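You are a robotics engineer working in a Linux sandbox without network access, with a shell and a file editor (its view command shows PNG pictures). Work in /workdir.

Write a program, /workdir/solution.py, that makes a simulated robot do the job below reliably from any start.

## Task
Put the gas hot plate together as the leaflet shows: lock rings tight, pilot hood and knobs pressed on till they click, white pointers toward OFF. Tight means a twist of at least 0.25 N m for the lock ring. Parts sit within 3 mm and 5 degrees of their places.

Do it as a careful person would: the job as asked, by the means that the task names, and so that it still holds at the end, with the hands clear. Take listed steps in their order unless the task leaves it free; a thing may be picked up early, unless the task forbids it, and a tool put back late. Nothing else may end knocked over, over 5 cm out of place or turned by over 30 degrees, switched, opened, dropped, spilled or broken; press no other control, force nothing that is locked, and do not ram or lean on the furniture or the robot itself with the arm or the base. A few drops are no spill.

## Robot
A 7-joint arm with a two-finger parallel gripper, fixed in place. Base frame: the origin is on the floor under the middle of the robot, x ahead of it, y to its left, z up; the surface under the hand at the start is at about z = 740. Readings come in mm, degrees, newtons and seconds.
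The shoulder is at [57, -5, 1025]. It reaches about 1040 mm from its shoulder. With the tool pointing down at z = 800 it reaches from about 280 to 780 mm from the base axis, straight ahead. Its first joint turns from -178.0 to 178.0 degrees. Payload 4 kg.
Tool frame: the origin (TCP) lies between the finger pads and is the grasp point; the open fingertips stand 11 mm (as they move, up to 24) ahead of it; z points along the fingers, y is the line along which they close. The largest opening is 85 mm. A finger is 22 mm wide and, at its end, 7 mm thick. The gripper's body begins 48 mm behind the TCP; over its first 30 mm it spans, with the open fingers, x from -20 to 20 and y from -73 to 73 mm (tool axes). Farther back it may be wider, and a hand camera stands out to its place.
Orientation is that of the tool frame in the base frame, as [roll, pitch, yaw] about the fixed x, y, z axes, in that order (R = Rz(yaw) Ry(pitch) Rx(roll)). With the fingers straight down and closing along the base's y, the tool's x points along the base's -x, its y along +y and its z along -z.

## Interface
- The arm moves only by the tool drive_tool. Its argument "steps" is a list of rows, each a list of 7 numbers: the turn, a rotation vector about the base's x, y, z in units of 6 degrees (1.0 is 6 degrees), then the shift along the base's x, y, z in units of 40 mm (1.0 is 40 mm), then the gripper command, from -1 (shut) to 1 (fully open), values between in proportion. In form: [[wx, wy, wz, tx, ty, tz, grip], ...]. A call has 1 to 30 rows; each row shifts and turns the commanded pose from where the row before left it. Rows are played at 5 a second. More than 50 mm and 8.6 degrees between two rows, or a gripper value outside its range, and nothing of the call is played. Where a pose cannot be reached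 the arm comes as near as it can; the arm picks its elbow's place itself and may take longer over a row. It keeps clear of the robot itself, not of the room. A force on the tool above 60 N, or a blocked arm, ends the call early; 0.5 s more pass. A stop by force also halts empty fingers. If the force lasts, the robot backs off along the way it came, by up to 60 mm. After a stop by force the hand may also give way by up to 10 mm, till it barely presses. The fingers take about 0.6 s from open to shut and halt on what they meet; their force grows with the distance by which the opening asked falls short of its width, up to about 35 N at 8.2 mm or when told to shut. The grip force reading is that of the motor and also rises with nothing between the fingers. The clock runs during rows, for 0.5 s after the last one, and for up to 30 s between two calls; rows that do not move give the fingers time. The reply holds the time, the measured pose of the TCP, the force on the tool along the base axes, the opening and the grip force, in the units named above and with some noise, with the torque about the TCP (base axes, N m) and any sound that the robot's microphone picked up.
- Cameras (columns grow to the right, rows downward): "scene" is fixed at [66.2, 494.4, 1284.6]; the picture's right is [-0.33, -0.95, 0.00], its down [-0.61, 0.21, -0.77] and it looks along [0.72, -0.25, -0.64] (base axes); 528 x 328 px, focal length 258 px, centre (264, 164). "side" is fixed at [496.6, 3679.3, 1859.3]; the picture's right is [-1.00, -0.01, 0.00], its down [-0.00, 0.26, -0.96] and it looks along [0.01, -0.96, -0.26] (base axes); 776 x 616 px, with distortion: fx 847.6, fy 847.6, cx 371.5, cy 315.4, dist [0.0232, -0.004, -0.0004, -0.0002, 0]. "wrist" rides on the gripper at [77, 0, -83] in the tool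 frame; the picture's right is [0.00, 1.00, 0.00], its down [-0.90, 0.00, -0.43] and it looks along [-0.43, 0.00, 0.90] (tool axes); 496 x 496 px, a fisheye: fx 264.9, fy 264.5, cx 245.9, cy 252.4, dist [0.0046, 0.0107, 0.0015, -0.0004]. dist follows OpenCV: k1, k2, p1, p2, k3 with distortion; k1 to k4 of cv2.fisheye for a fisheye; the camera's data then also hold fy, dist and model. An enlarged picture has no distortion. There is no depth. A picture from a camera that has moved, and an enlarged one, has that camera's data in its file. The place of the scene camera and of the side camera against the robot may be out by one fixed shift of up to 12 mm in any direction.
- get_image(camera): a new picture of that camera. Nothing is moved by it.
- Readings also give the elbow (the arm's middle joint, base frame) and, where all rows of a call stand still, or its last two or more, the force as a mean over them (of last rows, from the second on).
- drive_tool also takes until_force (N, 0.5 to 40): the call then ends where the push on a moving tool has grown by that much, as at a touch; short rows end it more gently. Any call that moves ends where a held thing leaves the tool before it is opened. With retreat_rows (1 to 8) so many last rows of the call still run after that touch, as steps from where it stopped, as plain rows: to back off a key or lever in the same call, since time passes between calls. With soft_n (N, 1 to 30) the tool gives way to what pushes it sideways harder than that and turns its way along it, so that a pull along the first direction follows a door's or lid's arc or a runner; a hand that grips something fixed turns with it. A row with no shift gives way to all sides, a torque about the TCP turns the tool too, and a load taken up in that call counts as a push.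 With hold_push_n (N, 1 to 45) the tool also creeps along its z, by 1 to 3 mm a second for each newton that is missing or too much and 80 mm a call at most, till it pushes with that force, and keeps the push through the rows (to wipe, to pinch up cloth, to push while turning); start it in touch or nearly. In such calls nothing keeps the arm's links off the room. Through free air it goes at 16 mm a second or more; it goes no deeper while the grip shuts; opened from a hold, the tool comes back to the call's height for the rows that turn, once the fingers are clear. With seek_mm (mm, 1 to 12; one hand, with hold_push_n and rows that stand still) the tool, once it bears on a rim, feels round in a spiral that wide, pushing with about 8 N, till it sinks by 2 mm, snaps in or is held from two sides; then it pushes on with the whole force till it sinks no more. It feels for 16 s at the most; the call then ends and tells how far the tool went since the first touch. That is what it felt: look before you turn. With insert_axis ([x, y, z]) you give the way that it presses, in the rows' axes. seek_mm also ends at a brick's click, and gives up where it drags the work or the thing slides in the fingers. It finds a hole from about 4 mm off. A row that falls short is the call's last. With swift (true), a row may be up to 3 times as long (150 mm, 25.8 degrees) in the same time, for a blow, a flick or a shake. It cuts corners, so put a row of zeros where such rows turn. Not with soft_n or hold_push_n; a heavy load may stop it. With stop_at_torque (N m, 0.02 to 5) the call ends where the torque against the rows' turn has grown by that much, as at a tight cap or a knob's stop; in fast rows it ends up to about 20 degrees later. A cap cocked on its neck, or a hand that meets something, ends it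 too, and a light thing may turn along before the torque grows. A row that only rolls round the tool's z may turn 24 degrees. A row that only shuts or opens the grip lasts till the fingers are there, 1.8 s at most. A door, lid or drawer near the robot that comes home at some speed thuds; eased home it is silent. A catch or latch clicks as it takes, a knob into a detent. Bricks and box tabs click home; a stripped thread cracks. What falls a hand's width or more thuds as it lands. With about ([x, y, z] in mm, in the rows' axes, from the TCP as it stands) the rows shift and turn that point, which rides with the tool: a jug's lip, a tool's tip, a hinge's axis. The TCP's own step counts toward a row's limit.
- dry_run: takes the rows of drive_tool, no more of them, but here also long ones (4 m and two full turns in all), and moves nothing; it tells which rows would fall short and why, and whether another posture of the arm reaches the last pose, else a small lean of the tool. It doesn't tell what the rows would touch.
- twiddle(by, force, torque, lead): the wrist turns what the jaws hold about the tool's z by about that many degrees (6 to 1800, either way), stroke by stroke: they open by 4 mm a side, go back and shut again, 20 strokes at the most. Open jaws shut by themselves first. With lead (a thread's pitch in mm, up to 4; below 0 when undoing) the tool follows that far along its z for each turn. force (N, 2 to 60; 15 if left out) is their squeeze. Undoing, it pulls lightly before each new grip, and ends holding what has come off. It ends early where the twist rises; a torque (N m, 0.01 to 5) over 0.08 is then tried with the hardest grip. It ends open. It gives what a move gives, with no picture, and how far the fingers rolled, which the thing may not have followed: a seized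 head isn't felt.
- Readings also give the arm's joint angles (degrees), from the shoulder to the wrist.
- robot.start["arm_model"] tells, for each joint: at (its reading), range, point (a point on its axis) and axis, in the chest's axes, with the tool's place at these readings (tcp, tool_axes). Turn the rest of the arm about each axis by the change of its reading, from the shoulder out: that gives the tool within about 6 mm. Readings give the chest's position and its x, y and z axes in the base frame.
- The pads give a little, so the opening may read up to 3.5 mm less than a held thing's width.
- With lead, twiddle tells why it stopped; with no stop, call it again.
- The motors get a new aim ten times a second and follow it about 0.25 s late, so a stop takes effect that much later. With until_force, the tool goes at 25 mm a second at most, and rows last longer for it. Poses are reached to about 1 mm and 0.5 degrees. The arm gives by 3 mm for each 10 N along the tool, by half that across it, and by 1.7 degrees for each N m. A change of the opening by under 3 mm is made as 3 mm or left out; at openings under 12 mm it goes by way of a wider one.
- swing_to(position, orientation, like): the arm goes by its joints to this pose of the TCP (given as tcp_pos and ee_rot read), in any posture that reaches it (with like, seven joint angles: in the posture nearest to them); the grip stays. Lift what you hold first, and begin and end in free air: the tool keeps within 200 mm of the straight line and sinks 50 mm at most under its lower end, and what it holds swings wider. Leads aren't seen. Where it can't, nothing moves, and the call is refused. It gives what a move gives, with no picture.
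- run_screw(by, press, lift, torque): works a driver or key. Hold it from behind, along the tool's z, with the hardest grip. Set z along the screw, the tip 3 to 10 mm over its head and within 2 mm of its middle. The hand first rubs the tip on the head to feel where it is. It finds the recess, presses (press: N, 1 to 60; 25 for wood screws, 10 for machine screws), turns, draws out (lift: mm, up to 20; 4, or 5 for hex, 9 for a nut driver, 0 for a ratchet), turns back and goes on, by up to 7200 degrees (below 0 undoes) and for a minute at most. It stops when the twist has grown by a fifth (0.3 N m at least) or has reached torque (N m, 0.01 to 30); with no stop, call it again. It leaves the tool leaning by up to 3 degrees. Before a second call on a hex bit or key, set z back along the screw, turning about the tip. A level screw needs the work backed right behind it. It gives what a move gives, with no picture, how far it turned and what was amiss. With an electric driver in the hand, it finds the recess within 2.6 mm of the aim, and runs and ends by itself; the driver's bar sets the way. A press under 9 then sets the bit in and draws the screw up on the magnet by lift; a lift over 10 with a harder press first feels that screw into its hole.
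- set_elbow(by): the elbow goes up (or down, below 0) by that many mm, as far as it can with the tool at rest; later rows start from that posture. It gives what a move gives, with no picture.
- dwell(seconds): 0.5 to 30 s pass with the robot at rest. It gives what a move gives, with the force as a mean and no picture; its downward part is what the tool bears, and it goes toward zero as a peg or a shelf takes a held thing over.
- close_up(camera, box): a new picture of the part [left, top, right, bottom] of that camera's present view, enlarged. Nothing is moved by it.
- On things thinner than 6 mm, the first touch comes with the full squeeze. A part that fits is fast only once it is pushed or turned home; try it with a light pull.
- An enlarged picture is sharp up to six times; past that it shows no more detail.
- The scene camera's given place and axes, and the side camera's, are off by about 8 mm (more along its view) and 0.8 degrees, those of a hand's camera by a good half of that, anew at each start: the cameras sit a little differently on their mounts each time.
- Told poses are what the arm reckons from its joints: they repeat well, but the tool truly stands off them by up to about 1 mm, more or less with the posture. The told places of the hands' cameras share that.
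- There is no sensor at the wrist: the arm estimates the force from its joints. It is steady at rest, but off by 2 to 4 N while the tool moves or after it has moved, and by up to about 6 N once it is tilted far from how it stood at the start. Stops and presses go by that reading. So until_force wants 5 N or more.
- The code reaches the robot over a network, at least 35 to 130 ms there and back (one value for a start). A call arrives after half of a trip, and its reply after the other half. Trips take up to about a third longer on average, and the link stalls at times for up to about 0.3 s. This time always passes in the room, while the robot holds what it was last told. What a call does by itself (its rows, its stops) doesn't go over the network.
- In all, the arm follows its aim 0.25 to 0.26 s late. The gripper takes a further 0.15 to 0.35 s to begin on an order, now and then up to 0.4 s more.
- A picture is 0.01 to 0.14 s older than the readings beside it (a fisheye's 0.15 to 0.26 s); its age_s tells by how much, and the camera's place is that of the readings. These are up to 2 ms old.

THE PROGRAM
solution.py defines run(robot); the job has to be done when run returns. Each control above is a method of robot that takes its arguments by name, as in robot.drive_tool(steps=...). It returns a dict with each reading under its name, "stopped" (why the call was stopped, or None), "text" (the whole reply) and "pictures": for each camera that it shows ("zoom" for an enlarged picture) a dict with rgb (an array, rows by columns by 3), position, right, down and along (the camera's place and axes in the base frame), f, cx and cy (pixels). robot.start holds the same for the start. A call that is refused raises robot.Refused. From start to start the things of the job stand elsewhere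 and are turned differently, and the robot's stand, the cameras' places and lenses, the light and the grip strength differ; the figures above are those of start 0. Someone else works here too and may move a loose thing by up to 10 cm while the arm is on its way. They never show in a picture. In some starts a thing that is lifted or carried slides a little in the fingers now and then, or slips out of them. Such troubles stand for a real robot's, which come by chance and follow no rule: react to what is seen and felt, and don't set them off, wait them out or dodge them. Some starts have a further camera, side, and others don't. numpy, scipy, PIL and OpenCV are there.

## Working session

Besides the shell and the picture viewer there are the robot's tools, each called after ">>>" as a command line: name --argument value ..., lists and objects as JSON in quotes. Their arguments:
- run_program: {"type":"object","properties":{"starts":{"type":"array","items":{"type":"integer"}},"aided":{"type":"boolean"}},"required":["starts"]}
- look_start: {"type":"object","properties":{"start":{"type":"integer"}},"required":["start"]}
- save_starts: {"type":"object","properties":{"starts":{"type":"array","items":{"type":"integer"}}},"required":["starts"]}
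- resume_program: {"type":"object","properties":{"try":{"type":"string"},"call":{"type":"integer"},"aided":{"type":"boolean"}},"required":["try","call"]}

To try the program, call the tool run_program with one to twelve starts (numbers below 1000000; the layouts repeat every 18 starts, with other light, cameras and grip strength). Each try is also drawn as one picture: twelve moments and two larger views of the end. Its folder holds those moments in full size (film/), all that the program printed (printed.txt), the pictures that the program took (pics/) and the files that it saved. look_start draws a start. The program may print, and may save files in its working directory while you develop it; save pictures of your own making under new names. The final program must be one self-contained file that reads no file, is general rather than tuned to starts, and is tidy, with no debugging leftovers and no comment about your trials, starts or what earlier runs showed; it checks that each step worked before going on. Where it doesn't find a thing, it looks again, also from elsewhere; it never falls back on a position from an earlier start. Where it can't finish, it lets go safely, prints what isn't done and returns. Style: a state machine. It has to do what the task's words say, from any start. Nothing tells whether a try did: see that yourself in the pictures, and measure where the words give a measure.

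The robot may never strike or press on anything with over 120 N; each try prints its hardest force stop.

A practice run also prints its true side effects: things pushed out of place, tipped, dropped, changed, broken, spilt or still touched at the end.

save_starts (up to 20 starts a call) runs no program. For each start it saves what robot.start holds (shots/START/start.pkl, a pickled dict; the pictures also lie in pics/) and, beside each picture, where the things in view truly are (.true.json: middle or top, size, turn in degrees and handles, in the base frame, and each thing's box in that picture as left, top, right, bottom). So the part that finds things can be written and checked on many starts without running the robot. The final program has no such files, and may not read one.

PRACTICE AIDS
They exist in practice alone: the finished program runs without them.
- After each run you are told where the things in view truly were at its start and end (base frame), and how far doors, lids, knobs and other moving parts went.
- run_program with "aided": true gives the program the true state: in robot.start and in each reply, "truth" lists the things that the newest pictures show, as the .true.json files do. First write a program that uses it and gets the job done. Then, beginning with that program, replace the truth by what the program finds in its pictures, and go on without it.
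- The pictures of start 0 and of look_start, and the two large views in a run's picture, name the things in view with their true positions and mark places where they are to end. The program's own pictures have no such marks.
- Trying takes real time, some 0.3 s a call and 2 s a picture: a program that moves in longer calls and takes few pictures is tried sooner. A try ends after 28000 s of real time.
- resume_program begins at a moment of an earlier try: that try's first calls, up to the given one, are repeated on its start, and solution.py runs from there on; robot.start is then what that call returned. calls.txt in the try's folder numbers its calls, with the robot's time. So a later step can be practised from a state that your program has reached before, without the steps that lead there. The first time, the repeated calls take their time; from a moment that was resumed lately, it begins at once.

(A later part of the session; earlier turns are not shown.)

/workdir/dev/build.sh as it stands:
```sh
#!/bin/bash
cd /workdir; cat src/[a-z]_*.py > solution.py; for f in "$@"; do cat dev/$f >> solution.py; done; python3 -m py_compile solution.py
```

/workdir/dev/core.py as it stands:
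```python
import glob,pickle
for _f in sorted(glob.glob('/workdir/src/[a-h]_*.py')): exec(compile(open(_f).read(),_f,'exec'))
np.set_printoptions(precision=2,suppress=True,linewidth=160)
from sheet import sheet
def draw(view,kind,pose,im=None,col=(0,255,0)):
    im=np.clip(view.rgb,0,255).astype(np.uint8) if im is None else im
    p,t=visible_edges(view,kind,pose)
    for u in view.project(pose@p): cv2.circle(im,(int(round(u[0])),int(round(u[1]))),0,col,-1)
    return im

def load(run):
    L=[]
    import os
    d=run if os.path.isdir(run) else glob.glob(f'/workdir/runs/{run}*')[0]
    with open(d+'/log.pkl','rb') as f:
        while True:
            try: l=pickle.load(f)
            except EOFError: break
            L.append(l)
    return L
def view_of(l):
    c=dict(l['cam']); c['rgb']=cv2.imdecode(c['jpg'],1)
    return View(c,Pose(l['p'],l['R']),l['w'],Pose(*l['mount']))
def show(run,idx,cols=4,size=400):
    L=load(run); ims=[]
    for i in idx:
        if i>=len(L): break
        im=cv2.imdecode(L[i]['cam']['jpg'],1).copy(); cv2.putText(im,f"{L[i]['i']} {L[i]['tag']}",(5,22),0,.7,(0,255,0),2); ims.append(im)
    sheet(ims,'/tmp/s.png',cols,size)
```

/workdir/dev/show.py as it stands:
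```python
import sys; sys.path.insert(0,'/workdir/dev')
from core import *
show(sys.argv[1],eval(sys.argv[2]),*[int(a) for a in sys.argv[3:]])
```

>>> run_program --starts '[0,2,3,5,6,7,8,9,10,13,15,16]' --aided true

```text
start 0: the program crashed; ended at 0 s after 0 calls; force stops 0; side effects: none; picture: runs/009_start0/film.png
truly, at the start (base frame, mm): gas hot plate middle [691.0, 48.0, 786.0], turned -86.0 degrees; drip bowl middle [535.0, 330.0, 748.0], turned -87.0 degrees; large burner head middle [498.0, -112.0, 752.0], turned -151.0 degrees; large burner cap middle [502.0, 143.0, 747.0], turned -104.0 degrees; pan grate middle [757.0, 435.0, 771.0], turned -18.0 degrees; drip bowl middle [565.0, -241.0, 748.0], turned -174.0 degrees; small burner head middle [480.0, 223.0, 752.0], turned -89.0 degrees; small burner cap middle [508.0, -10.0, 747.0], turned -126.0 degrees; pan grate middle [733.0, -246.0, 771.0], turned -89.0 degrees; lock ring middle [536.0, 476.0, 746.0], turned 120.0 degrees; gas knob middle [605.0, 462.0, 753.0], turned -2.0 degrees; lock ring middle [515.0, -486.0, 746.0], turned -108.0 degrees; gas knob middle [781.0, -392.0, 753.0], turned 37.0 degrees; pilot hood middle [745.0, 307.0, 749.0], turned 167.0 degrees
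truly, at the end (base frame, mm): gas hot plate middle [691.0, 48.0, 786.0], turned -86.0 degrees; drip bowl middle [535.0, 330.0, 748.0], turned -87.0 degrees; large burner head middle [498.0, -112.0, 752.0], turned -151.0 degrees; large burner cap middle [502.0, 143.0, 747.0], turned -104.0 degrees; pan grate middle [757.0, 435.0, 771.0], turned -18.0 degrees; drip bowl middle [565.0, -241.0, 748.0], turned -174.0 degrees; small burner head middle [480.0, 223.0, 752.0], turned -89.0 degrees; small burner cap middle [508.0, -10.0, 747.0], turned -126.0 degrees; pan grate middle [733.0, -246.0, 771.0], turned -89.0 degrees; lock ring middle [536.0, 476.0, 746.0], turned 120.0 degrees; gas knob middle [605.0, 462.0, 753.0], turned -2.0 degrees; lock ring middle [515.0, -486.0, 746.0], turned -108.0 degrees; gas knob middle [781.0, -392.0, 753.0], turned 37.0 degrees; pilot hood middle [745.0, 307.0, 749.0], turned 167.0 degrees
Traceback (most recent call last):
  File "solution.py", line 777, in run
    arm=Arm(robot); t=truth(arm.robot.start,'gas hot plate')[0]; az=arm.reach.azimuth(np.array(t['centre']))
                      ^^^^^
NameError: name 'truth' is not defined

start 2: the program crashed; ended at 0 s after 0 calls; force stops 0; side effects: none; picture: runs/009_start2/film.png
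truly, at the start (base frame, mm): gas hot plate middle [720.0, -11.0, 786.0], turned -93.0 degrees; drip bowl middle [523.0, 297.0, 748.0], turned -84.0 degrees; large burner head middle [490.0, -99.0, 752.0], turned -18.0 degrees; large burner cap middle [478.0, 46.0, 747.0], turned -149.0 degrees; pan grate middle [761.0, 294.0, 771.0], turned 27.0 degrees; drip bowl middle [507.0, -325.0, 748.0], turned -92.0 degrees; small burner head middle [522.0, 183.0, 752.0], turned 91.0 degrees; small burner cap middle [630.0, -250.0, 747.0], turned -120.0 degrees; pan grate middle [802.0, -321.0, 771.0], turned 2.0 degrees; lock ring middle [604.0, 429.0, 746.0], turned 61.0 degrees; gas knob middle [820.0, 439.0, 753.0], turned 121.0 degrees; lock ring middle [556.0, -488.0, 746.0], turned 171.0 degrees; gas knob middle [498.0, -179.0, 753.0], turned -61.0 degrees; pilot hood middle [559.0, 58.0, 749.0], turned -115.0 degrees
truly, at the end (base frame, mm): gas hot plate middle [720.0, -11.0, 786.0], turned -93.0 degrees; drip bowl middle [523.0, 297.0, 748.0], turned -84.0 degrees; large burner head middle [490.0, -99.0, 752.0], turned -18.0 degrees; large burner cap middle [478.0, 46.0, 747.0], turned -149.0 degrees; pan grate middle [761.0, 294.0, 771.0], turned 27.0 degrees; drip bowl middle [507.0, -325.0, 748.0], turned -92.0 degrees; small burner head middle [522.0, 183.0, 752.0], turned 91.0 degrees; small burner cap middle [630.0, -250.0, 747.0], turned -120.0 degrees; pan grate middle [802.0, -321.0, 771.0], turned 2.0 degrees; lock ring middle [604.0, 429.0, 746.0], turned 61.0 degrees; gas knob middle [820.0, 439.0, 753.0], turned 121.0 degrees; lock ring middle [556.0, -488.0, 746.0], turned 171.0 degrees; gas knob middle [498.0, -179.0, 753.0], turned -61.0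 degrees; pilot hood middle [559.0, 58.0, 749.0], turned -115.0 degrees
Traceback (most recent call last):
  File "solution.py", line 777, in run
    arm=Arm(robot); t=truth(arm.robot.start,'gas hot plate')[0]; az=arm.reach.azimuth(np.array(t['centre']))
                      ^^^^^
NameError: name 'truth' is not defined

start 3: the program crashed; ended at 0 s after 0 calls; force stops 0; side effects: none; picture: runs/009_start3/film.png
truly, at the start (base frame, mm): gas hot plate middle [688.0, 56.0, 786.0], turned -84.0 degrees; drip bowl middle [541.0, 361.0, 748.0], turned -99.0 degrees; large burner head middle [449.0, -100.0, 752.0], turned -88.0 degrees; large burner cap middle [424.0, 156.0, 747.0], turned 180.0 degrees; pan grate middle [728.0, 404.0, 771.0], turned 166.0 degrees; drip bowl middle [503.0, -235.0, 748.0], turned -90.0 degrees; small burner head middle [444.0, 248.0, 752.0], turned -84.0 degrees; small burner cap middle [502.0, 31.0, 747.0], turned 84.0 degrees; pan grate middle [794.0, -287.0, 771.0], turned 118.0 degrees; lock ring middle [470.0, 525.0, 746.0], turned 50.0 degrees; gas knob middle [565.0, 476.0, 753.0], turned -96.0 degrees; lock ring middle [446.0, -359.0, 746.0], turned -156.0 degrees; gas knob middle [621.0, -415.0, 753.0], turned -167.0 degrees; pilot hood middle [518.0, 164.0, 749.0], turned 85.0 degrees
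truly, at the end (base frame, mm): gas hot plate middle [688.0, 56.0, 786.0], turned -84.0 degrees; drip bowl middle [541.0, 361.0, 748.0], turned -99.0 degrees; large burner head middle [449.0, -100.0, 752.0], turned -88.0 degrees; large burner cap middle [424.0, 156.0, 747.0], turned 180.0 degrees; pan grate middle [728.0, 404.0, 771.0], turned 166.0 degrees; drip bowl middle [503.0, -235.0, 748.0], turned -90.0 degrees; small burner head middle [444.0, 248.0, 752.0], turned -84.0 degrees; small burner cap middle [502.0, 31.0, 747.0], turned 84.0 degrees; pan grate middle [794.0, -287.0, 771.0], turned 118.0 degrees; lock ring middle [470.0, 525.0, 746.0], turned 50.0 degrees; gas knob middle [565.0, 476.0, 753.0], turned -96.0 degrees; lock ring middle [446.0, -359.0, 746.0], turned -156.0 degrees; gas knob middle [621.0, -415.0, 753.0], turned -167.0 degrees; pilot hood middle [518.0, 164.0, 749.0], turned 85.0 degrees
Traceback (most recent call last):
  File "solution.py", line 777, in run
    arm=Arm(robot); t=truth(arm.robot.start,'gas hot plate')[0]; az=arm.reach.azimuth(np.array(t['centre']))
                      ^^^^^
NameError: name 'truth' is not defined

start 5: the program crashed; ended at 0 s after 0 calls; force stops 0; side effects: none; picture: runs/009_start5/film.png
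truly, at the start (base frame, mm): gas hot plate middle [676.0, -13.0, 786.0], turned -93.0 degrees; drip bowl middle [478.0, 281.0, 748.0], turned -90.0 degrees; large burner head middle [492.0, -170.0, 752.0], turned -102.0 degrees; large burner cap middle [454.0, 89.0, 747.0], turned -65.0 degrees; pan grate middle [750.0, 283.0, 771.0], turned -83.0 degrees; drip bowl middle [473.0, -290.0, 748.0], turned -82.0 degrees; small burner head middle [579.0, 246.0, 752.0], turned -82.0 degrees; small burner cap middle [471.0, -84.0, 747.0], turned 108.0 degrees; pan grate middle [712.0, -353.0, 771.0], turned 102.0 degrees; lock ring middle [470.0, 426.0, 746.0], turned -6.0 degrees; gas knob middle [645.0, 497.0, 753.0], turned -148.0 degrees; lock ring middle [513.0, -520.0, 746.0], turned 114.0 degrees; gas knob middle [435.0, -437.0, 753.0], turned -175.0 degrees; pilot hood middle [423.0, -22.0, 749.0], turned -179.0 degrees
truly, at the end (base frame, mm): gas hot plate middle [676.0, -13.0, 786.0], turned -93.0 degrees; drip bowl middle [478.0, 281.0, 748.0], turned -90.0 degrees; large burner head middle [492.0, -170.0, 752.0], turned -102.0 degrees; large burner cap middle [454.0, 89.0, 747.0], turned -65.0 degrees; pan grate middle [750.0, 283.0, 771.0], turned -83.0 degrees; drip bowl middle [473.0, -290.0, 748.0], turned -82.0 degrees; small burner head middle [579.0, 246.0, 752.0], turned -82.0 degrees; small burner cap middle [471.0, -84.0, 747.0], turned 108.0 degrees; pan grate middle [712.0, -353.0, 771.0], turned 102.0 degrees; lock ring middle [470.0, 426.0, 746.0], turned -6.0 degrees; gas knob middle [645.0, 497.0, 753.0], turned -148.0 degrees; lock ring middle [513.0, -520.0, 746.0], turned 114.0 degrees; gas knob middle [435.0, -437.0, 753.0],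 turned -175.0 degrees; pilot hood middle [423.0, -22.0, 749.0], turned -179.0 degrees
Traceback (most recent call last):
  File "solution.py", line 777, in run
    arm=Arm(robot); t=truth(arm.robot.start,'gas hot plate')[0]; az=arm.reach.azimuth(np.array(t['centre']))
                      ^^^^^
NameError: name 'truth' is not defined

start 6: the program crashed; ended at 0 s after 0 calls; force stops 0; side effects: none; picture: runs/009_start6/film.png
truly, at the start (base frame, mm): gas hot plate middle [733.0, -35.0, 786.0], turned -85.0 degrees; drip bowl middle [563.0, 239.0, 748.0], turned -93.0 degrees; large burner head middle [542.0, -227.0, 752.0], turned -90.0 degrees; large burner cap middle [533.0, 63.0, 747.0], turned 134.0 degrees; pan grate middle [841.0, 272.0, 771.0], turned 22.0 degrees; drip bowl middle [552.0, -366.0, 748.0], turned -94.0 degrees; small burner head middle [515.0, 370.0, 752.0], turned 35.0 degrees; small burner cap middle [490.0, -105.0, 747.0], turned -74.0 degrees; pan grate middle [766.0, -365.0, 771.0], turned -89.0 degrees; lock ring middle [566.0, 469.0, 746.0], turned 60.0 degrees; gas knob middle [667.0, 312.0, 753.0], turned 101.0 degrees; lock ring middle [711.0, -497.0, 746.0], turned -13.0 degrees; gas knob middle [552.0, -507.0, 753.0], turned -108.0 degrees; pilot hood middle [484.0, -38.0, 749.0], turned -3.0 degrees
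truly, at the end (base frame, mm): gas hot plate middle [733.0, -35.0, 786.0], turned -85.0 degrees; drip bowl middle [563.0, 239.0, 748.0], turned -93.0 degrees; large burner head middle [542.0, -227.0, 752.0], turned -90.0 degrees; large burner cap middle [533.0, 63.0, 747.0], turned 134.0 degrees; pan grate middle [841.0, 272.0, 771.0], turned 22.0 degrees; drip bowl middle [552.0, -366.0, 748.0], turned -94.0 degrees; small burner head middle [515.0, 370.0, 752.0], turned 35.0 degrees; small burner cap middle [490.0, -105.0, 747.0], turned -74.0 degrees; pan grate middle [766.0, -365.0, 771.0], turned -89.0 degrees; lock ring middle [566.0, 469.0, 746.0], turned 60.0 degrees; gas knob middle [667.0, 312.0, 753.0], turned 101.0 degrees; lock ring middle [711.0, -497.0, 746.0], turned -13.0 degrees; gas knob middle [552.0, -507.0, 753.0], turned -108.0 degrees; pilot hood middle [484.0, -38.0, 749.0], turned -3.0 degrees
Traceback (most recent call last):
  File "solution.py", line 777, in run
    arm=Arm(robot); t=truth(arm.robot.start,'gas hot plate')[0]; az=arm.reach.azimuth(np.array(t['centre']))
                      ^^^^^
NameError: name 'truth' is not defined

start 7: the program crashed; ended at 0 s after 0 calls; force stops 0; side effects: none; picture: runs/009_start7/film.png
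truly, at the start (base frame, mm): gas hot plate middle [627.0, 59.0, 786.0], turned -91.0 degrees; drip bowl middle [462.0, 335.0, 748.0], turned -89.0 degrees; large burner head middle [399.0, -100.0, 752.0], turned -61.0 degrees; large burner cap middle [382.0, 146.0, 747.0], turned -104.0 degrees; pan grate middle [686.0, 424.0, 771.0], turned -68.0 degrees; drip bowl middle [481.0, -242.0, 748.0], turned -11.0 degrees; small burner head middle [404.0, 224.0, 752.0], turned -79.0 degrees; small burner cap middle [437.0, 2.0, 747.0], turned -93.0 degrees; pan grate middle [647.0, -225.0, 771.0], turned -92.0 degrees; lock ring middle [402.0, 445.0, 746.0], turned -157.0 degrees; gas knob middle [394.0, 541.0, 753.0], turned -77.0 degrees; lock ring middle [413.0, -379.0, 746.0], turned 60.0 degrees; gas knob middle [757.0, -345.0, 753.0], turned -95.0 degrees; pilot hood middle [427.0, 77.0, 749.0], turned 125.0 degrees
truly, at the end (base frame, mm): gas hot plate middle [627.0, 59.0, 786.0], turned -91.0 degrees; drip bowl middle [462.0, 335.0, 748.0], turned -89.0 degrees; large burner head middle [399.0, -100.0, 752.0], turned -61.0 degrees; large burner cap middle [382.0, 146.0, 747.0], turned -104.0 degrees; pan grate middle [686.0, 424.0, 771.0], turned -68.0 degrees; drip bowl middle [481.0, -242.0, 748.0], turned -11.0 degrees; small burner head middle [404.0, 224.0, 752.0], turned -79.0 degrees; small burner cap middle [437.0, 2.0, 747.0], turned -93.0 degrees; pan grate middle [647.0, -225.0, 771.0], turned -92.0 degrees; lock ring middle [402.0, 445.0, 746.0], turned -157.0 degrees; gas knob middle [394.0, 541.0, 753.0], turned -77.0 degrees; lock ring middle [413.0, -379.0, 746.0], turned 60.0 degrees; gas knob middle [757.0, -345.0, 753.0], turned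 -95.0 degrees; pilot hood middle [427.0, 77.0, 749.0], turned 125.0 degrees
Traceback (most recent call last):
  File "solution.py", line 777, in run
    arm=Arm(robot); t=truth(arm.robot.start,'gas hot plate')[0]; az=arm.reach.azimuth(np.array(t['centre']))
                      ^^^^^
NameError: name 'truth' is not defined

start 8: the program crashed; ended at 0 s after 0 calls; force stops 0; side effects: none; picture: runs/009_start8/film.png
truly, at the start (base frame, mm): gas hot plate middle [654.0, 118.0, 786.0], turned 94.0 degrees; drip bowl middle [511.0, 435.0, 748.0], turned -90.0 degrees; large burner head middle [393.0, -73.0, 752.0], turned -5.0 degrees; large burner cap middle [442.0, 173.0, 747.0], turned -166.0 degrees; pan grate middle [777.0, 484.0, 771.0], turned -119.0 degrees; drip bowl middle [453.0, -230.0, 748.0], turned 76.0 degrees; small burner head middle [423.0, 271.0, 752.0], turned -90.0 degrees; small burner cap middle [460.0, 77.0, 747.0], turned -89.0 degrees; pan grate middle [646.0, -222.0, 771.0], turned 105.0 degrees; lock ring middle [544.0, 546.0, 746.0], turned -9.0 degrees; gas knob middle [460.0, 537.0, 753.0], turned -11.0 degrees; lock ring middle [459.0, -437.0, 746.0], turned 29.0 degrees; gas knob middle [480.0, -367.0, 753.0], turned -12.0 degrees; pilot hood middle [428.0, -12.0, 749.0], turned 149.0 degrees
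truly, at the end (base frame, mm): gas hot plate middle [654.0, 118.0, 786.0], turned 94.0 degrees; drip bowl middle [511.0, 435.0, 748.0], turned -90.0 degrees; large burner head middle [393.0, -73.0, 752.0], turned -5.0 degrees; large burner cap middle [442.0, 173.0, 747.0], turned -166.0 degrees; pan grate middle [777.0, 484.0, 771.0], turned -119.0 degrees; drip bowl middle [453.0, -230.0, 748.0], turned 76.0 degrees; small burner head middle [423.0, 271.0, 752.0], turned -90.0 degrees; small burner cap middle [460.0, 77.0, 747.0], turned -89.0 degrees; pan grate middle [646.0, -222.0, 771.0], turned 105.0 degrees; lock ring middle [544.0, 546.0, 746.0], turned -9.0 degrees; gas knob middle [460.0, 537.0, 753.0], turned -11.0 degrees; lock ring middle [459.0, -437.0, 746.0], turned 29.0 degrees; gas knob middle [480.0, -367.0, 753.0], turned -12.0 degrees; pilot hood middle [428.0, -12.0, 749.0], turned 149.0 degrees
Traceback (most recent call last):
  File "solution.py", line 777, in run
    arm=Arm(robot); t=truth(arm.robot.start,'gas hot plate')[0]; az=arm.reach.azimuth(np.array(t['centre']))
                      ^^^^^
NameError: name 'truth' is not defined

start 9: the program crashed; ended at 0 s after 0 calls; force stops 0; side effects: none; picture: runs/009_start9/film.png
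truly, at the start (base frame, mm): gas hot plate middle [715.0, 115.0, 786.0], turned -96.0 degrees; drip bowl middle [651.0, 457.0, 748.0], turned -84.0 degrees; large burner head middle [490.0, -323.0, 752.0], turned 132.0 degrees; large burner cap middle [505.0, 158.0, 747.0], turned 41.0 degrees; pan grate middle [863.0, 490.0, 771.0], turned 82.0 degrees; drip bowl middle [539.0, -156.0, 748.0], turned -89.0 degrees; small burner head middle [500.0, 282.0, 752.0], turned -146.0 degrees; small burner cap middle [509.0, 28.0, 747.0], turned 95.0 degrees; pan grate middle [794.0, -265.0, 771.0], turned -176.0 degrees; lock ring middle [542.0, 510.0, 746.0], turned 81.0 degrees; lock ring middle [671.0, -397.0, 746.0], turned -170.0 degrees; gas knob middle [632.0, -310.0, 753.0], turned -104.0 degrees
truly, at the end (base frame, mm): gas hot plate middle [715.0, 115.0, 786.0], turned -96.0 degrees; drip bowl middle [651.0, 457.0, 748.0], turned -84.0 degrees; large burner head middle [490.0, -323.0, 752.0], turned 132.0 degrees; large burner cap middle [505.0, 158.0, 747.0], turned 41.0 degrees; pan grate middle [863.0, 490.0, 771.0], turned 82.0 degrees; drip bowl middle [539.0, -156.0, 748.0], turned -89.0 degrees; small burner head middle [500.0, 282.0, 752.0], turned -146.0 degrees; small burner cap middle [509.0, 28.0, 747.0], turned 95.0 degrees; pan grate middle [794.0, -265.0, 771.0], turned -176.0 degrees; lock ring middle [542.0, 510.0, 746.0], turned 81.0 degrees; lock ring middle [671.0, -397.0, 746.0], turned -170.0 degrees; gas knob middle [632.0, -310.0, 753.0], turned -104.0 degrees
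Traceback (most recent call last):
  File "solution.py", line 777, in run
    arm=Arm(robot); t=truth(arm.robot.start,'gas hot plate')[0]; az=arm.reach.azimuth(np.array(t['centre']))
                      ^^^^^
NameError: name 'truth' is not defined

start 10: the program crashed; ended at 0 s after 0 calls; force stops 0; side effects: none; picture: runs/009_start10/film.png
truly, at the start (base frame, mm): gas hot plate middle [488.0, -438.0, 786.0], turned -140.0 degrees; drip bowl middle [607.0, -80.0, 748.0], turned -139.0 degrees; large burner head middle [235.0, -411.0, 752.0], turned -135.0 degrees; large burner cap middle [407.0, -238.0, 747.0], turned -145.0 degrees; pan grate middle [730.0, -240.0, 771.0], turned 20.0 degrees; drip bowl middle [201.0, -556.0, 748.0], turned -112.0 degrees; small burner head middle [502.0, -168.0, 752.0], turned -119.0 degrees; small burner cap middle [288.0, -357.0, 747.0], turned 15.0 degrees; pan grate middle [295.0, -716.0, 771.0], turned -40.0 degrees; lock ring middle [915.0, -176.0, 746.0], turned 58.0 degrees; gas knob middle [731.0, -8.0, 753.0], turned -150.0 degrees; lock ring middle [17.0, -690.0, 746.0], turned -94.0 degrees; gas knob middle [117.0, -720.0, 753.0], turned -61.0 degrees; pilot hood middle [332.0, -291.0, 749.0], turned -13.0 degrees
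truly, at the end (base frame, mm): gas hot plate middle [488.0, -438.0, 786.0], turned -140.0 degrees; drip bowl middle [607.0, -80.0, 748.0], turned -139.0 degrees; large burner head middle [235.0, -411.0, 752.0], turned -135.0 degrees; large burner cap middle [407.0, -238.0, 747.0], turned -145.0 degrees; pan grate middle [730.0, -240.0, 771.0], turned 20.0 degrees; drip bowl middle [201.0, -556.0, 748.0], turned -112.0 degrees; small burner head middle [502.0, -168.0, 752.0], turned -119.0 degrees; small burner cap middle [288.0, -357.0, 747.0], turned 15.0 degrees; pan grate middle [295.0, -716.0, 771.0], turned -40.0 degrees; lock ring middle [915.0, -176.0, 746.0], turned 58.0 degrees; gas knob middle [731.0, -8.0, 753.0], turned -150.0 degrees; lock ring middle [17.0, -690.0, 746.0], turned -94.0 degrees; gas knob middle [117.0, -720.0, 753.0], turned -61.0 degrees; pilot hood middle [332.0, -291.0, 749.0], turned -13.0 degrees
Traceback (most recent call last):
  File "solution.py", line 777, in run
    arm=Arm(robot); t=truth(arm.robot.start,'gas hot plate')[0]; az=arm.reach.azimuth(np.array(t['centre']))
                      ^^^^^
NameError: name 'truth' is not defined

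start 13: the program crashed; ended at 0 s after 0 calls; force stops 0; side effects: none; picture: runs/009_start13/film.png
truly, at the start (base frame, mm): gas hot plate middle [614.0, 311.0, 786.0], turned -51.0 degrees; drip bowl middle [295.0, 411.0, 748.0], turned -52.0 degrees; large burner head middle [541.0, 60.0, 752.0], turned -21.0 degrees; large burner cap middle [423.0, 197.0, 747.0], turned 103.0 degrees; pan grate middle [422.0, 607.0, 771.0], turned 124.0 degrees; drip bowl middle [746.0, 55.0, 748.0], turned -41.0 degrees; small burner head middle [361.0, 289.0, 752.0], turned -93.0 degrees; small burner cap middle [500.0, 141.0, 747.0], turned -16.0 degrees; pan grate middle [901.0, 173.0, 771.0], turned 122.0 degrees; lock ring middle [271.0, 644.0, 746.0], turned 132.0 degrees; gas knob middle [236.0, 523.0, 753.0], turned -167.0 degrees; lock ring middle [991.0, -40.0, 746.0], turned 83.0 degrees; gas knob middle [654.0, -41.0, 753.0], turned -106.0 degrees; pilot hood middle [277.0, 287.0, 749.0], turned -115.0 degrees
truly, at the end (base frame, mm): gas hot plate middle [614.0, 311.0, 786.0], turned -51.0 degrees; drip bowl middle [295.0, 411.0, 748.0], turned -52.0 degrees; large burner head middle [541.0, 60.0, 752.0], turned -21.0 degrees; large burner cap middle [423.0, 197.0, 747.0], turned 103.0 degrees; pan grate middle [422.0, 607.0, 771.0], turned 124.0 degrees; drip bowl middle [746.0, 55.0, 748.0], turned -41.0 degrees; small burner head middle [361.0, 289.0, 752.0], turned -93.0 degrees; small burner cap middle [500.0, 141.0, 747.0], turned -16.0 degrees; pan grate middle [901.0, 173.0, 771.0], turned 122.0 degrees; lock ring middle [271.0, 644.0, 746.0], turned 132.0 degrees; gas knob middle [236.0, 523.0, 753.0], turned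 -167.0 degrees; lock ring middle [991.0, -40.0, 746.0], turned 83.0 degrees; gas knob middle [654.0, -41.0, 753.0], turned -106.0 degrees; pilot hood middle [277.0, 287.0, 749.0], turned -115.0 degrees
Traceback (most recent call last):
  File "solution.py", line 777, in run
    arm=Arm(robot); t=truth(arm.robot.start,'gas hot plate')[0]; az=arm.reach.azimuth(np.array(t['centre']))
                      ^^^^^
NameError: name 'truth' is not defined

start 15: the program crashed; ended at 0 s after 0 calls; force stops 0; side effects: none; picture: runs/009_start15/film.png
truly, at the start (base frame, mm): gas hot plate middle [595.0, 26.0, 786.0], turned 91.0 degrees; drip bowl middle [432.0, 316.0, 748.0], turned -93.0 degrees; large burner head middle [393.0, -165.0, 752.0], turned -176.0 degrees; large burner cap middle [416.0, -3.0, 747.0], turned -90.0 degrees; pan grate middle [750.0, 360.0, 771.0], turned 161.0 degrees; drip bowl middle [450.0, -307.0, 748.0], turned -11.0 degrees; small burner head middle [422.0, 142.0, 752.0], turned 33.0 degrees; small burner cap middle [402.0, -84.0, 747.0], turned 94.0 degrees; pan grate middle [685.0, -285.0, 771.0], turned 96.0 degrees; lock ring middle [564.0, 333.0, 746.0], turned 11.0 degrees; gas knob middle [572.0, 471.0, 753.0], turned -64.0 degrees; lock ring middle [440.0, -430.0, 746.0], turned 33.0 degrees; gas knob middle [526.0, -480.0, 753.0], turned 9.0 degrees; pilot hood middle [363.0, -8.0, 749.0], turned 6.0 degrees
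truly, at the end (base frame, mm): gas hot plate middle [595.0, 26.0, 786.0], turned 91.0 degrees; drip bowl middle [432.0, 316.0, 748.0], turned -93.0 degrees; large burner head middle [393.0, -165.0, 752.0], turned -176.0 degrees; large burner cap middle [416.0, -3.0, 747.0], turned -90.0 degrees; pan grate middle [750.0, 360.0, 771.0], turned 161.0 degrees; drip bowl middle [450.0, -307.0, 748.0], turned -11.0 degrees; small burner head middle [422.0, 142.0, 752.0], turned 33.0 degrees; small burner cap middle [402.0, -84.0, 747.0], turned 94.0 degrees; pan grate middle [685.0, -285.0, 771.0], turned 96.0 degrees; lock ring middle [564.0, 333.0, 746.0], turned 11.0 degrees; gas knob middle [572.0, 471.0, 753.0], turned -64.0 degrees; lock ring middle [440.0, -430.0, 746.0], turned 33.0 degrees; gas knob middle [526.0, -480.0, 753.0], turned 9.0 degrees; pilot hood middle [363.0, -8.0, 749.0], turned 6.0 degrees
Traceback (most recent call last):
  File "solution.py", line 777, in run
    arm=Arm(robot); t=truth(arm.robot.start,'gas hot plate')[0]; az=arm.reach.azimuth(np.array(t['centre']))
                      ^^^^^
NameError: name 'truth' is not defined

start 16: the program crashed; ended at 0 s after 0 calls; force stops 0; side effects: none; picture: runs/009_start16/film.png
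truly, at the start (base frame, mm): gas hot plate middle [731.0, 111.0, 786.0], turned -86.0 degrees; drip bowl middle [518.0, 307.0, 748.0], turned 89.0 degrees; large burner head middle [682.0, -129.0, 752.0], turned 81.0 degrees; large burner cap middle [543.0, 140.0, 747.0], turned -68.0 degrees; pan grate middle [730.0, 400.0, 771.0], turned -90.0 degrees; drip bowl middle [552.0, -242.0, 748.0], turned -97.0 degrees; small burner head middle [518.0, 415.0, 752.0], turned -116.0 degrees; small burner cap middle [548.0, -63.0, 747.0], turned -11.0 degrees; pan grate middle [841.0, -254.0, 771.0], turned 140.0 degrees; lock ring middle [656.0, 561.0, 746.0], turned 82.0 degrees; gas knob middle [611.0, 437.0, 753.0], turned -25.0 degrees; lock ring middle [495.0, -378.0, 746.0], turned -146.0 degrees; gas knob middle [617.0, -397.0, 753.0], turned 40.0 degrees; pilot hood middle [511.0, 60.0, 749.0], turned -3.0 degrees
truly, at the end (base frame, mm): gas hot plate middle [731.0, 111.0, 786.0], turned -86.0 degrees; drip bowl middle [518.0, 307.0, 748.0], turned 89.0 degrees; large burner head middle [682.0, -129.0, 752.0], turned 81.0 degrees; large burner cap middle [543.0, 140.0, 747.0], turned -68.0 degrees; pan grate middle [730.0, 400.0, 771.0], turned -90.0 degrees; drip bowl middle [552.0, -242.0, 748.0], turned -97.0 degrees; small burner head middle [518.0, 415.0, 752.0], turned -116.0 degrees; small burner cap middle [548.0, -63.0, 747.0], turned -11.0 degrees; pan grate middle [841.0, -254.0, 771.0], turned 140.0 degrees; lock ring middle [656.0, 561.0, 746.0], turned 82.0 degrees; gas knob middle [611.0, 437.0, 753.0], turned -25.0 degrees; lock ring middle [495.0, -378.0, 746.0], turned -146.0 degrees; gas knob middle [617.0, -397.0, 753.0], turned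 40.0 degrees; pilot hood middle [511.0, 60.0, 749.0], turned -3.0 degrees
Traceback (most recent call last):
  File "solution.py", line 777, in run
    arm=Arm(robot); t=truth(arm.robot.start,'gas hot plate')[0]; az=arm.reach.azimuth(np.array(t['centre']))
                      ^^^^^
NameError: name 'truth' is not defined
```

```bash
cd /workdir; rm -rf runs/009_*; sed -n '1,5p' dev/e5.py >> dev/dbg.py; sed -i '1,5d' dev/e5.py; tail -5 dev/dbg.py | cut -c1-100; cat > dev/undef.py <<'E'
import ast,builtins,symtable,sys
src=open('/workdir/solution.py').read(); top=symtable.symtable(src,'s','exec')
G={s.get_name() for s in top.get_symbols() if s.is_assigned() or s.is_imported() or s.is_namespace()}|set(dir(builtins)); used=set()
def walk(t):
    for s in t.get_symbols():
        if s.is_referenced() and (s.is_global() or t is top):
            used.add(s.get_name())
            if s.get_name() not in G: print('UNDEFINED',s.get_name(),'in',t.get_name())
    for c in t.get_children(): walk(c)
walk(top)
tree=ast.parse(src); attrs={n.attr for n in ast.walk(tree) if isinstance(n,ast.Attribute)}
for c in [n for n in tree.body if isinstance(n,ast.ClassDef)]:
    have={f.name for f in c.body if isinstance(f,ast.FunctionDef)}|{n.attr for n in ast.walk(c) if isinstance(n,ast.Attribute) and isinstance(n.ctx,ast.Store)}|{n.target.id for n in c.body if isinstance(n,ast.AnnAssign)}
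    for n in ast.walk(c):
        if isinstance(n,ast.Attribute) and isinstance(n.value,ast.Name) and n.value.id=='self' and n.attr not in have: print('NO ATTR',c.name,n.attr,n.lineno)
    if len(sys.argv)>1: print(*[f'unused {c.name}.{f.name}\n' for f in c.body if isinstance(f,ast.FunctionDef) and f.name not in attrs and f.name[0]!='_'],end='')
if len(sys.argv)>1: print('unused',G-used-set(dir(builtins)))
E
echo 'python3 dev/undef.py' >> dev/build.sh; dev/build.sh dbg.py e6.py; head -3 dev/e5.py | cut -c1-80
```

```text
def truth(r,name): return [t for t in r['truth'] if t['name']==name]
def aim_camera(arm,point,dist,axes,pixel=(0,-.25)):
    mount=arm.mount; d=axes@mount.R@np.array([pixel[0],pixel[1],1.]); d/=np.linalg.norm(d)
    return arm.reach.drawn_in(Pose(point-d*dist-axes@mount.p,axes))
def setup(arm):
    t=truth(arm.robot.start,'gas hot plate')[0]; az=arm.reach.azimuth(np.array(t
    arm.swing(Pose(arm.reach.point(az,560,1000),tool_axes(az,15))); arm.rest(); 
    log('plate',P_(plate))Sorry: IndentationError: expected an indented block after function definition on line 780 (solution.py, line 781)Traceback (most recent call last):
  File "/workdir/dev/undef.py", line 2, in <module>
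    src=open('/workdir/solution.py').read(); top=symtable.symtable(src,'s','exec')
                                                 ~~~~~~~~~~~~~~~~~^^^^^^^^^^^^^^^^
    top = _symtable.symtable(code, filename, compile_type)
  File "s", line 781
    def run(robot):
    ^^^
IndentationError: expected an indented block after function definition on line 780
```

```bash
cd /workdir; sed -i '$d' dev/dbg.py; sed -i '1i def setup(arm):' dev/e5.py; dev/build.sh dbg.py e5.py;  dev/build.sh dbg.py e6.py; echo built
```

```text
built
```

>>> run_program --starts '[2,5,8,9,10,13,15,16]' --aided true

```text
start 2: the program ran to its end; ended at 84 s after 52 calls; force stops 0; side effects: none; picture: runs/010_start2/film.png
truly, at the start (base frame, mm): gas hot plate middle [720.0, -11.0, 786.0], turned -93.0 degrees; drip bowl middle [523.0, 297.0, 748.0], turned -84.0 degrees; large burner head middle [490.0, -99.0, 752.0], turned -18.0 degrees; large burner cap middle [478.0, 46.0, 747.0], turned -149.0 degrees; pan grate middle [761.0, 294.0, 771.0], turned 27.0 degrees; drip bowl middle [507.0, -325.0, 748.0], turned -92.0 degrees; small burner head middle [522.0, 183.0, 752.0], turned 91.0 degrees; small burner cap middle [630.0, -250.0, 747.0], turned -120.0 degrees; pan grate middle [802.0, -321.0, 771.0], turned 2.0 degrees; lock ring middle [604.0, 429.0, 746.0], turned 61.0 degrees; gas knob middle [820.0, 439.0, 753.0], turned 121.0 degrees; lock ring middle [556.0, -488.0, 746.0], turned 171.0 degrees; gas knob middle [498.0, -179.0, 753.0], turned -61.0 degrees; pilot hood middle [559.0, 58.0, 749.0], turned -115.0 degrees
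truly, at the end (base frame, mm): gas hot plate middle [720.0, -11.0, 786.0], turned -93.0 degrees; drip bowl middle [523.0, 297.0, 748.0], turned -84.0 degrees; large burner head middle [490.0, -99.0, 752.0], turned -18.0 degrees; large burner cap middle [478.0, 46.0, 747.0], turned -149.0 degrees; pan grate middle [761.0, 294.0, 771.0], turned 27.0 degrees; drip bowl middle [507.0, -325.0, 748.0], turned -92.0 degrees; small burner head middle [522.0, 183.0, 752.0], turned 91.0 degrees; small burner cap middle [630.0, -250.0, 747.0], turned -120.0 degrees; pan grate middle [802.0, -321.0, 771.0], turned 2.0 degrees; lock ring middle [604.0, 429.0, 746.0], turned 61.0 degrees; gas knob middle [820.0, 439.0, 753.0], turned 121.0 degrees; lock ring middle [556.0, -488.0, 746.0], turned 171.0 degrees; gas knob middle [498.0, -179.0, 753.0], turned -61.0 degrees; pilot hood middle [559.0, 58.0, 749.0], turned -115.0 degrees

start 5: the program ran to its end; ended at 82 s after 52 calls; force stops 0; side effects: none; picture: runs/010_start5/film.png
truly, at the start (base frame, mm): gas hot plate middle [676.0, -13.0, 786.0], turned -93.0 degrees; drip bowl middle [478.0, 281.0, 748.0], turned -90.0 degrees; large burner head middle [492.0, -170.0, 752.0], turned -102.0 degrees; large burner cap middle [454.0, 89.0, 747.0], turned -65.0 degrees; pan grate middle [750.0, 283.0, 771.0], turned -83.0 degrees; drip bowl middle [473.0, -290.0, 748.0], turned -82.0 degrees; small burner head middle [579.0, 246.0, 752.0], turned -82.0 degrees; small burner cap middle [471.0, -84.0, 747.0], turned 108.0 degrees; pan grate middle [712.0, -353.0, 771.0], turned 102.0 degrees; lock ring middle [470.0, 426.0, 746.0], turned -6.0 degrees; gas knob middle [645.0, 497.0, 753.0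], turned -148.0 degrees; lock ring middle [513.0, -520.0, 746.0], turned 114.0 degrees; gas knob middle [435.0, -437.0, 753.0], turned -175.0 degrees; pilot hood middle [423.0, -22.0, 749.0], turned -179.0 degrees
truly, at the end (base frame, mm): gas hot plate middle [676.0, -13.0, 786.0], turned -93.0 degrees; drip bowl middle [478.0, 281.0, 748.0], turned -90.0 degrees; large burner head middle [492.0, -170.0, 752.0], turned -102.0 degrees; large burner cap middle [454.0, 89.0, 747.0], turned -65.0 degrees; pan grate middle [750.0, 283.0, 771.0], turned -83.0 degrees; drip bowl middle [473.0, -290.0, 748.0], turned -82.0 degrees; small burner head middle [579.0, 246.0, 752.0], turned -82.0 degrees; small burner cap middle [471.0, -84.0, 747.0], turned 108.0 degrees; pan grate middle [712.0, -353.0, 771.0], turned 102.0 degrees; lock ring middle [470.0, 426.0, 746.0], turned -6.0 degrees; gas knob middle [645.0, 497.0, 753.0], turned -148.0 degrees; lock ring middle [513.0, -520.0, 746.0], turned 114.0 degrees; gas knob middle [435.0, -437.0, 753.0], turned -175.0 degrees; pilot hood middle [423.0, -22.0, 749.0], turned -179.0 degrees

start 8: the program ran to its end; ended at 80 s after 52 calls; force stops 0; side effects: none; picture: runs/010_start8/film.png
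truly, at the start (base frame, mm): gas hot plate middle [654.0, 118.0, 786.0], turned 94.0 degrees; drip bowl middle [511.0, 435.0, 748.0], turned -90.0 degrees; large burner head middle [393.0, -73.0, 752.0], turned -5.0 degrees; large burner cap middle [442.0, 173.0, 747.0], turned -166.0 degrees; pan grate middle [777.0, 484.0, 771.0], turned -119.0 degrees; drip bowl middle [453.0, -230.0, 748.0], turned 76.0 degrees; small burner head middle [423.0, 271.0, 752.0], turned -90.0 degrees; small burner cap middle [460.0, 77.0, 747.0], turned -89.0 degrees; pan grate middle [646.0, -222.0, 771.0], turned 105.0 degrees; lock ring middle [544.0, 546.0, 746.0], turned -9.0 degrees; gas knob middle [460.0, 537.0, 753.0], turned -11.0 degrees; lock ring middle [459.0, -437.0, 746.0], turned 29.0 degrees; gas knob middle [480.0, -367.0, 753.0], turned -12.0 degrees; pilot hood middle [428.0, -12.0, 749.0], turned 149.0 degrees
truly, at the end (base frame, mm): gas hot plate middle [654.0, 118.0, 786.0], turned 94.0 degrees; drip bowl middle [511.0, 435.0, 748.0], turned -90.0 degrees; large burner head middle [393.0, -73.0, 752.0], turned -5.0 degrees; large burner cap middle [442.0, 173.0, 747.0], turned -166.0 degrees; pan grate middle [777.0, 484.0, 771.0], turned -119.0 degrees; drip bowl middle [453.0, -230.0, 748.0], turned 76.0 degrees; small burner head middle [423.0, 271.0, 752.0], turned -90.0 degrees; small burner cap middle [460.0, 77.0, 747.0], turned -89.0 degrees; pan grate middle [646.0, -222.0, 771.0], turned 105.0 degrees; lock ring middle [544.0, 546.0, 746.0], turned -9.0 degrees; gas knob middle [460.0, 537.0, 753.0], turned -11.0 degrees; lock ring middle [459.0, -437.0, 746.0], turned 29.0 degrees; gas knob middle [480.0, -367.0, 753.0], turned -12.0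 degrees; pilot hood middle [428.0, -12.0, 749.0], turned 149.0 degrees

start 9: the program ran to its end; ended at 78 s after 52 calls; force stops 0; side effects: none; picture: runs/010_start9/film.png
truly, at the start (base frame, mm): gas hot plate middle [715.0, 115.0, 786.0], turned -96.0 degrees; drip bowl middle [651.0, 457.0, 748.0], turned -84.0 degrees; large burner head middle [490.0, -323.0, 752.0], turned 132.0 degrees; large burner cap middle [505.0, 158.0, 747.0], turned 41.0 degrees; pan grate middle [863.0, 490.0, 771.0], turned 82.0 degrees; drip bowl middle [539.0, -156.0, 748.0], turned -89.0 degrees; small burner head middle [500.0, 282.0, 752.0], turned -146.0 degrees; small burner cap middle [509.0, 28.0, 747.0], turned 95.0 degrees; pan grate middle [794.0, -265.0, 771.0], turned -176.0 degrees; lock ring middle [542.0, 510.0, 746.0], turned 81.0 degrees; lock ring middle [671.0, -397.0, 746.0], turned -170.0 degrees; gas knob middle [632.0, -310.0, 753.0], turned -104.0 degrees
truly, at the end (base frame, mm): gas hot plate middle [715.0, 115.0, 786.0], turned -96.0 degrees; drip bowl middle [651.0, 457.0, 748.0], turned -84.0 degrees; large burner head middle [490.0, -323.0, 752.0], turned 132.0 degrees; large burner cap middle [505.0, 158.0, 747.0], turned 41.0 degrees; pan grate middle [863.0, 490.0, 771.0], turned 82.0 degrees; drip bowl middle [539.0, -156.0, 748.0], turned -89.0 degrees; small burner head middle [500.0, 282.0, 752.0], turned -146.0 degrees; small burner cap middle [509.0, 28.0, 747.0], turned 95.0 degrees; pan grate middle [794.0, -265.0, 771.0], turned -176.0 degrees; lock ring middle [542.0, 510.0, 746.0], turned 81.0 degrees; lock ring middle [671.0, -397.0, 746.0], turned -170.0 degrees; gas knob middle [632.0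, -310.0, 753.0], turned -104.0 degrees; pilot hood middle [713.0, -111.0, 749.0], turned -2.0 degrees

start 10: the program ran to its end; ended at 78 s after 52 calls; force stops 0; side effects: none; picture: runs/010_start10/film.png
truly, at the start (base frame, mm): gas hot plate middle [488.0, -438.0, 786.0], turned -140.0 degrees; drip bowl middle [607.0, -80.0, 748.0], turned -139.0 degrees; large burner head middle [235.0, -411.0, 752.0], turned -135.0 degrees; large burner cap middle [407.0, -238.0, 747.0], turned -145.0 degrees; pan grate middle [730.0, -240.0, 771.0], turned 20.0 degrees; drip bowl middle [201.0, -556.0, 748.0], turned -112.0 degrees; small burner head middle [502.0, -168.0, 752.0], turned -119.0 degrees; small burner cap middle [288.0, -357.0, 747.0], turned 15.0 degrees; pan grate middle [295.0, -716.0, 771.0], turned -40.0 degrees; lock ring middle [915.0, -176.0, 746.0], turned 58.0 degrees; gas knob middle [731.0, -8.0, 753.0], turned -150.0 degrees; lock ring middle [17.0, -690.0, 746.0], turned -94.0 degrees; gas knob middle [117.0, -720.0, 753.0], turned -61.0 degrees; pilot hood middle [332.0, -291.0, 749.0], turned -13.0 degrees
truly, at the end (base frame, mm): gas hot plate middle [488.0, -438.0, 786.0], turned -140.0 degrees; drip bowl middle [607.0, -80.0, 748.0], turned -139.0 degrees; large burner head middle [235.0, -411.0, 752.0], turned -135.0 degrees; large burner cap middle [407.0, -238.0, 747.0], turned -145.0 degrees; pan grate middle [730.0, -240.0, 771.0], turned 20.0 degrees; drip bowl middle [201.0, -556.0, 748.0], turned -112.0 degrees; small burner head middle [502.0, -168.0, 752.0], turned -119.0 degrees; small burner cap middle [288.0, -357.0, 747.0], turned 15.0 degrees; pan grate middle [295.0, -716.0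, 771.0], turned -40.0 degrees; lock ring middle [915.0, -176.0, 746.0], turned 58.0 degrees; gas knob middle [731.0, -8.0, 753.0], turned -150.0 degrees; lock ring middle [17.0, -690.0, 746.0], turned -94.0 degrees; gas knob middle [117.0, -720.0, 753.0], turned -61.0 degrees

start 13: the program ran to its end; ended at 78 s after 52 calls; force stops 0; side effects: none; picture: runs/010_start13/film.png
truly, at the start (base frame, mm): gas hot plate middle [614.0, 311.0, 786.0], turned -51.0 degrees; drip bowl middle [295.0, 411.0, 748.0], turned -52.0 degrees; large burner head middle [541.0, 60.0, 752.0], turned -21.0 degrees; large burner cap middle [423.0, 197.0, 747.0], turned 103.0 degrees; pan grate middle [422.0, 607.0, 771.0], turned 124.0 degrees; drip bowl middle [746.0, 55.0, 748.0], turned -41.0 degrees; small burner head middle [361.0, 289.0, 752.0], turned -93.0 degrees; small burner cap middle [500.0, 141.0, 747.0], turned -16.0 degrees; pan grate middle [901.0, 173.0, 771.0], turned 122.0 degrees; lock ring middle [271.0, 644.0, 746.0], turned 132.0 degrees; gas knob middle [236.0, 523.0, 753.0], turned -167.0 degrees; lock ring middle [991.0, -40.0, 746.0], turned 83.0 degrees; gas knob middle [654.0, -41.0, 753.0], turned -106.0 degrees; pilot hood middle [277.0, 287.0, 749.0], turned -115.0 degrees
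truly, at the end (base frame, mm): gas hot plate middle [614.0, 311.0, 786.0], turned -51.0 degrees; drip bowl middle [295.0, 411.0, 748.0], turned -52.0 degrees; large burner head middle [541.0, 60.0, 752.0], turned -21.0 degrees; large burner cap middle [423.0, 197.0, 747.0], turned 103.0 degrees; pan grate middle [422.0, 607.0, 771.0], turned 124.0 degrees; drip bowl middle [746.0, 55.0, 748.0], turned -41.0 degrees; small burner head middle [361.0, 289.0, 752.0], turned -93.0 degrees; small burner cap middle [500.0, 141.0, 747.0], turned -16.0 degrees; pan grate middle [901.0, 173.0, 771.0], turned 122.0 degrees; lock ring middle [271.0, 644.0, 746.0], turned 132.0 degrees; gas knob middle [236.0, 523.0, 753.0], turned -167.0 degrees; lock ring middle [991.0, -40.0, 746.0], turned 83.0 degrees; gas knob middle [654.0, -41.0, 753.0], turned -106.0 degrees; pilot hood middle [277.0, 287.0, 749.0], turned -115.0 degrees

start 15: the program ran to its end; ended at 82 s after 52 calls; force stops 0; side effects: none; picture: runs/010_start15/film.png
truly, at the start (base frame, mm): gas hot plate middle [595.0, 26.0, 786.0], turned 91.0 degrees; drip bowl middle [432.0, 316.0, 748.0], turned -93.0 degrees; large burner head middle [393.0, -165.0, 752.0], turned -176.0 degrees; large burner cap middle [416.0, -3.0, 747.0], turned -90.0 degrees; pan grate middle [750.0, 360.0, 771.0], turned 161.0 degrees; drip bowl middle [450.0, -307.0, 748.0], turned -11.0 degrees; small burner head middle [422.0, 142.0, 752.0], turned 33.0 degrees; small burner cap middle [402.0, -84.0, 747.0], turned 94.0 degrees; pan grate middle [685.0, -285.0, 771.0], turned 96.0 degrees; lock ring middle [564.0, 333.0, 746.0], turned 11.0 degrees; gas knob middle [572.0, 471.0, 753.0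], turned -64.0 degrees; lock ring middle [440.0, -430.0, 746.0], turned 33.0 degrees; gas knob middle [526.0, -480.0, 753.0], turned 9.0 degrees; pilot hood middle [363.0, -8.0, 749.0], turned 6.0 degrees
truly, at the end (base frame, mm): gas hot plate middle [595.0, 26.0, 786.0], turned 91.0 degrees; drip bowl middle [432.0, 316.0, 748.0], turned -93.0 degrees; large burner head middle [393.0, -165.0, 752.0], turned -176.0 degrees; large burner cap middle [416.0, -3.0, 747.0], turned -90.0 degrees; pan grate middle [750.0, 360.0, 771.0], turned 161.0 degrees; drip bowl middle [450.0, -307.0, 748.0], turned -11.0 degrees; small burner head middle [422.0, 142.0, 752.0], turned 33.0 degrees; small burner cap middle [402.0, -84.0, 747.0], turned 94.0 degrees; pan grate middle [685.0, -285.0, 771.0], turned 96.0 degrees; lock ring middle [564.0, 333.0, 746.0], turned 11.0 degrees; gas knob middle [572.0, 471.0, 753.0], turned -64.0 degrees; lock ring middle [440.0, -430.0, 746.0], turned 33.0 degrees; gas knob middle [526.0, -480.0, 753.0], turned 9.0 degrees
solution.py:479: RuntimeWarning: Mean of empty slice.
  count = np.sum(gaps < 9) - gaps[gaps < 9].mean() / 9
  ret = ret.dtype.type(ret / rcount)

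start 16: the program ran to its end; ended at 79 s after 52 calls; force stops 0; side effects: none; picture: runs/010_start16/film.png
truly, at the start (base frame, mm): gas hot plate middle [731.0, 111.0, 786.0], turned -86.0 degrees; drip bowl middle [518.0, 307.0, 748.0], turned 89.0 degrees; large burner head middle [682.0, -129.0, 752.0], turned 81.0 degrees; large burner cap middle [543.0, 140.0, 747.0], turned -68.0 degrees; pan grate middle [730.0, 400.0, 771.0], turned -90.0 degrees; drip bowl middle [552.0, -242.0, 748.0], turned -97.0 degrees; small burner head middle [518.0, 415.0, 752.0], turned -116.0 degrees; small burner cap middle [548.0, -63.0, 747.0], turned -11.0 degrees; pan grate middle [841.0, -254.0, 771.0], turned 140.0 degrees; lock ring middle [656.0, 561.0, 746.0], turned 82.0 degrees; gas knob middle [611.0, 437.0, 753.0], turned -25.0 degrees; lock ring middle [495.0, -378.0, 746.0], turned -146.0 degrees; gas knob middle [617.0, -397.0, 753.0], turned 40.0 degrees; pilot hood middle [511.0, 60.0, 749.0], turned -3.0 degrees
truly, at the end (base frame, mm): gas hot plate middle [731.0, 111.0, 786.0], turned -86.0 degrees; drip bowl middle [518.0, 307.0, 748.0], turned 89.0 degrees; large burner head middle [682.0, -129.0, 752.0], turned 81.0 degrees; large burner cap middle [543.0, 140.0, 747.0], turned -68.0 degrees; pan grate middle [730.0, 400.0, 771.0], turned -90.0 degrees; drip bowl middle [552.0, -242.0, 748.0], turned -97.0 degrees; small burner head middle [518.0, 415.0, 752.0], turned -116.0 degrees; small burner cap middle [548.0, -63.0, 747.0], turned -11.0 degrees; pan grate middle [841.0, -254.0, 771.0], turned 140.0 degrees; lock ring middle [656.0, 561.0, 746.0], turned 82.0 degrees; gas knob middle [611.0, 437.0, 753.0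], turned -25.0 degrees; lock ring middle [495.0, -378.0, 746.0], turned -146.0 degrees; gas knob middle [617.0, -397.0, 753.0], turned 40.0 degrees; pilot hood middle [511.0, 60.0, 749.0], turned -3.0 degrees
solution.py:479: RuntimeWarning: Mean of empty slice.
  count = np.sum(gaps < 9) - gaps[gaps < 9].mean() / 9
  ret = ret.dtype.type(ret / rcount)
```

```bash
cd /workdir; for d in runs/010_*; do echo $d $(grep "^cal" $d/out.txt | cut -c1-150); done; python3 dev/show.py 010_start9 "range(6,16)" 5 390
```

```text
runs/010_start10 cal 809.9466666666666 [ 499.05 -451.13 809.9 ] yaw -139.9 tilt 0.0 [ 5.36 2.73 -3.22] [-0.47 0.13 0.23]
runs/010_start13 cal 810.3333333333333 [628.14 322.93 810.31] yaw -50.7 tilt 0.0 [ 3.7 1.28 -1.49] [-0.12 -0.4 0.32]
runs/010_start15 cal 810.2166666666667 [577.19 25.63 810.22] yaw 90.9 tilt 0.0 [-1.8 1.19 6.64] [ 0.23 0.06 -0.76]
runs/010_start16 cal 810.4499999999999 [749.2 111.87 810.37] yaw -86.2 tilt 0.0 [-0.38 -3.15 1.66] [-0.09 0.13 0.19]
runs/010_start2 cal 810.03 [737.61 -11.9 810.02] yaw -93.3 tilt 0.0 [ 3.53 3.26 -3.57] [ 0.37 -0.1 0.36]
runs/010_start5 cal 809.7333333333333 [693.72 -13.89 809.68] yaw -92.6 tilt 0.0 [-0.38 1.53 -3.68] [-0.1 -0.26 -0.22]
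runs/010_start8 cal 810.0466666666666 [636.42 117.02 810.02] yaw 93.8 tilt 0.0 [2.46 6.12 5.26] [ 0.08 -0.11 0.27]
runs/010_start9 cal 810.1166666666667 [732.46 113.45 810.08] yaw -96.5 tilt 0.0 [5.29 2.66 5.43] [0.14 0.25 0.06]
```

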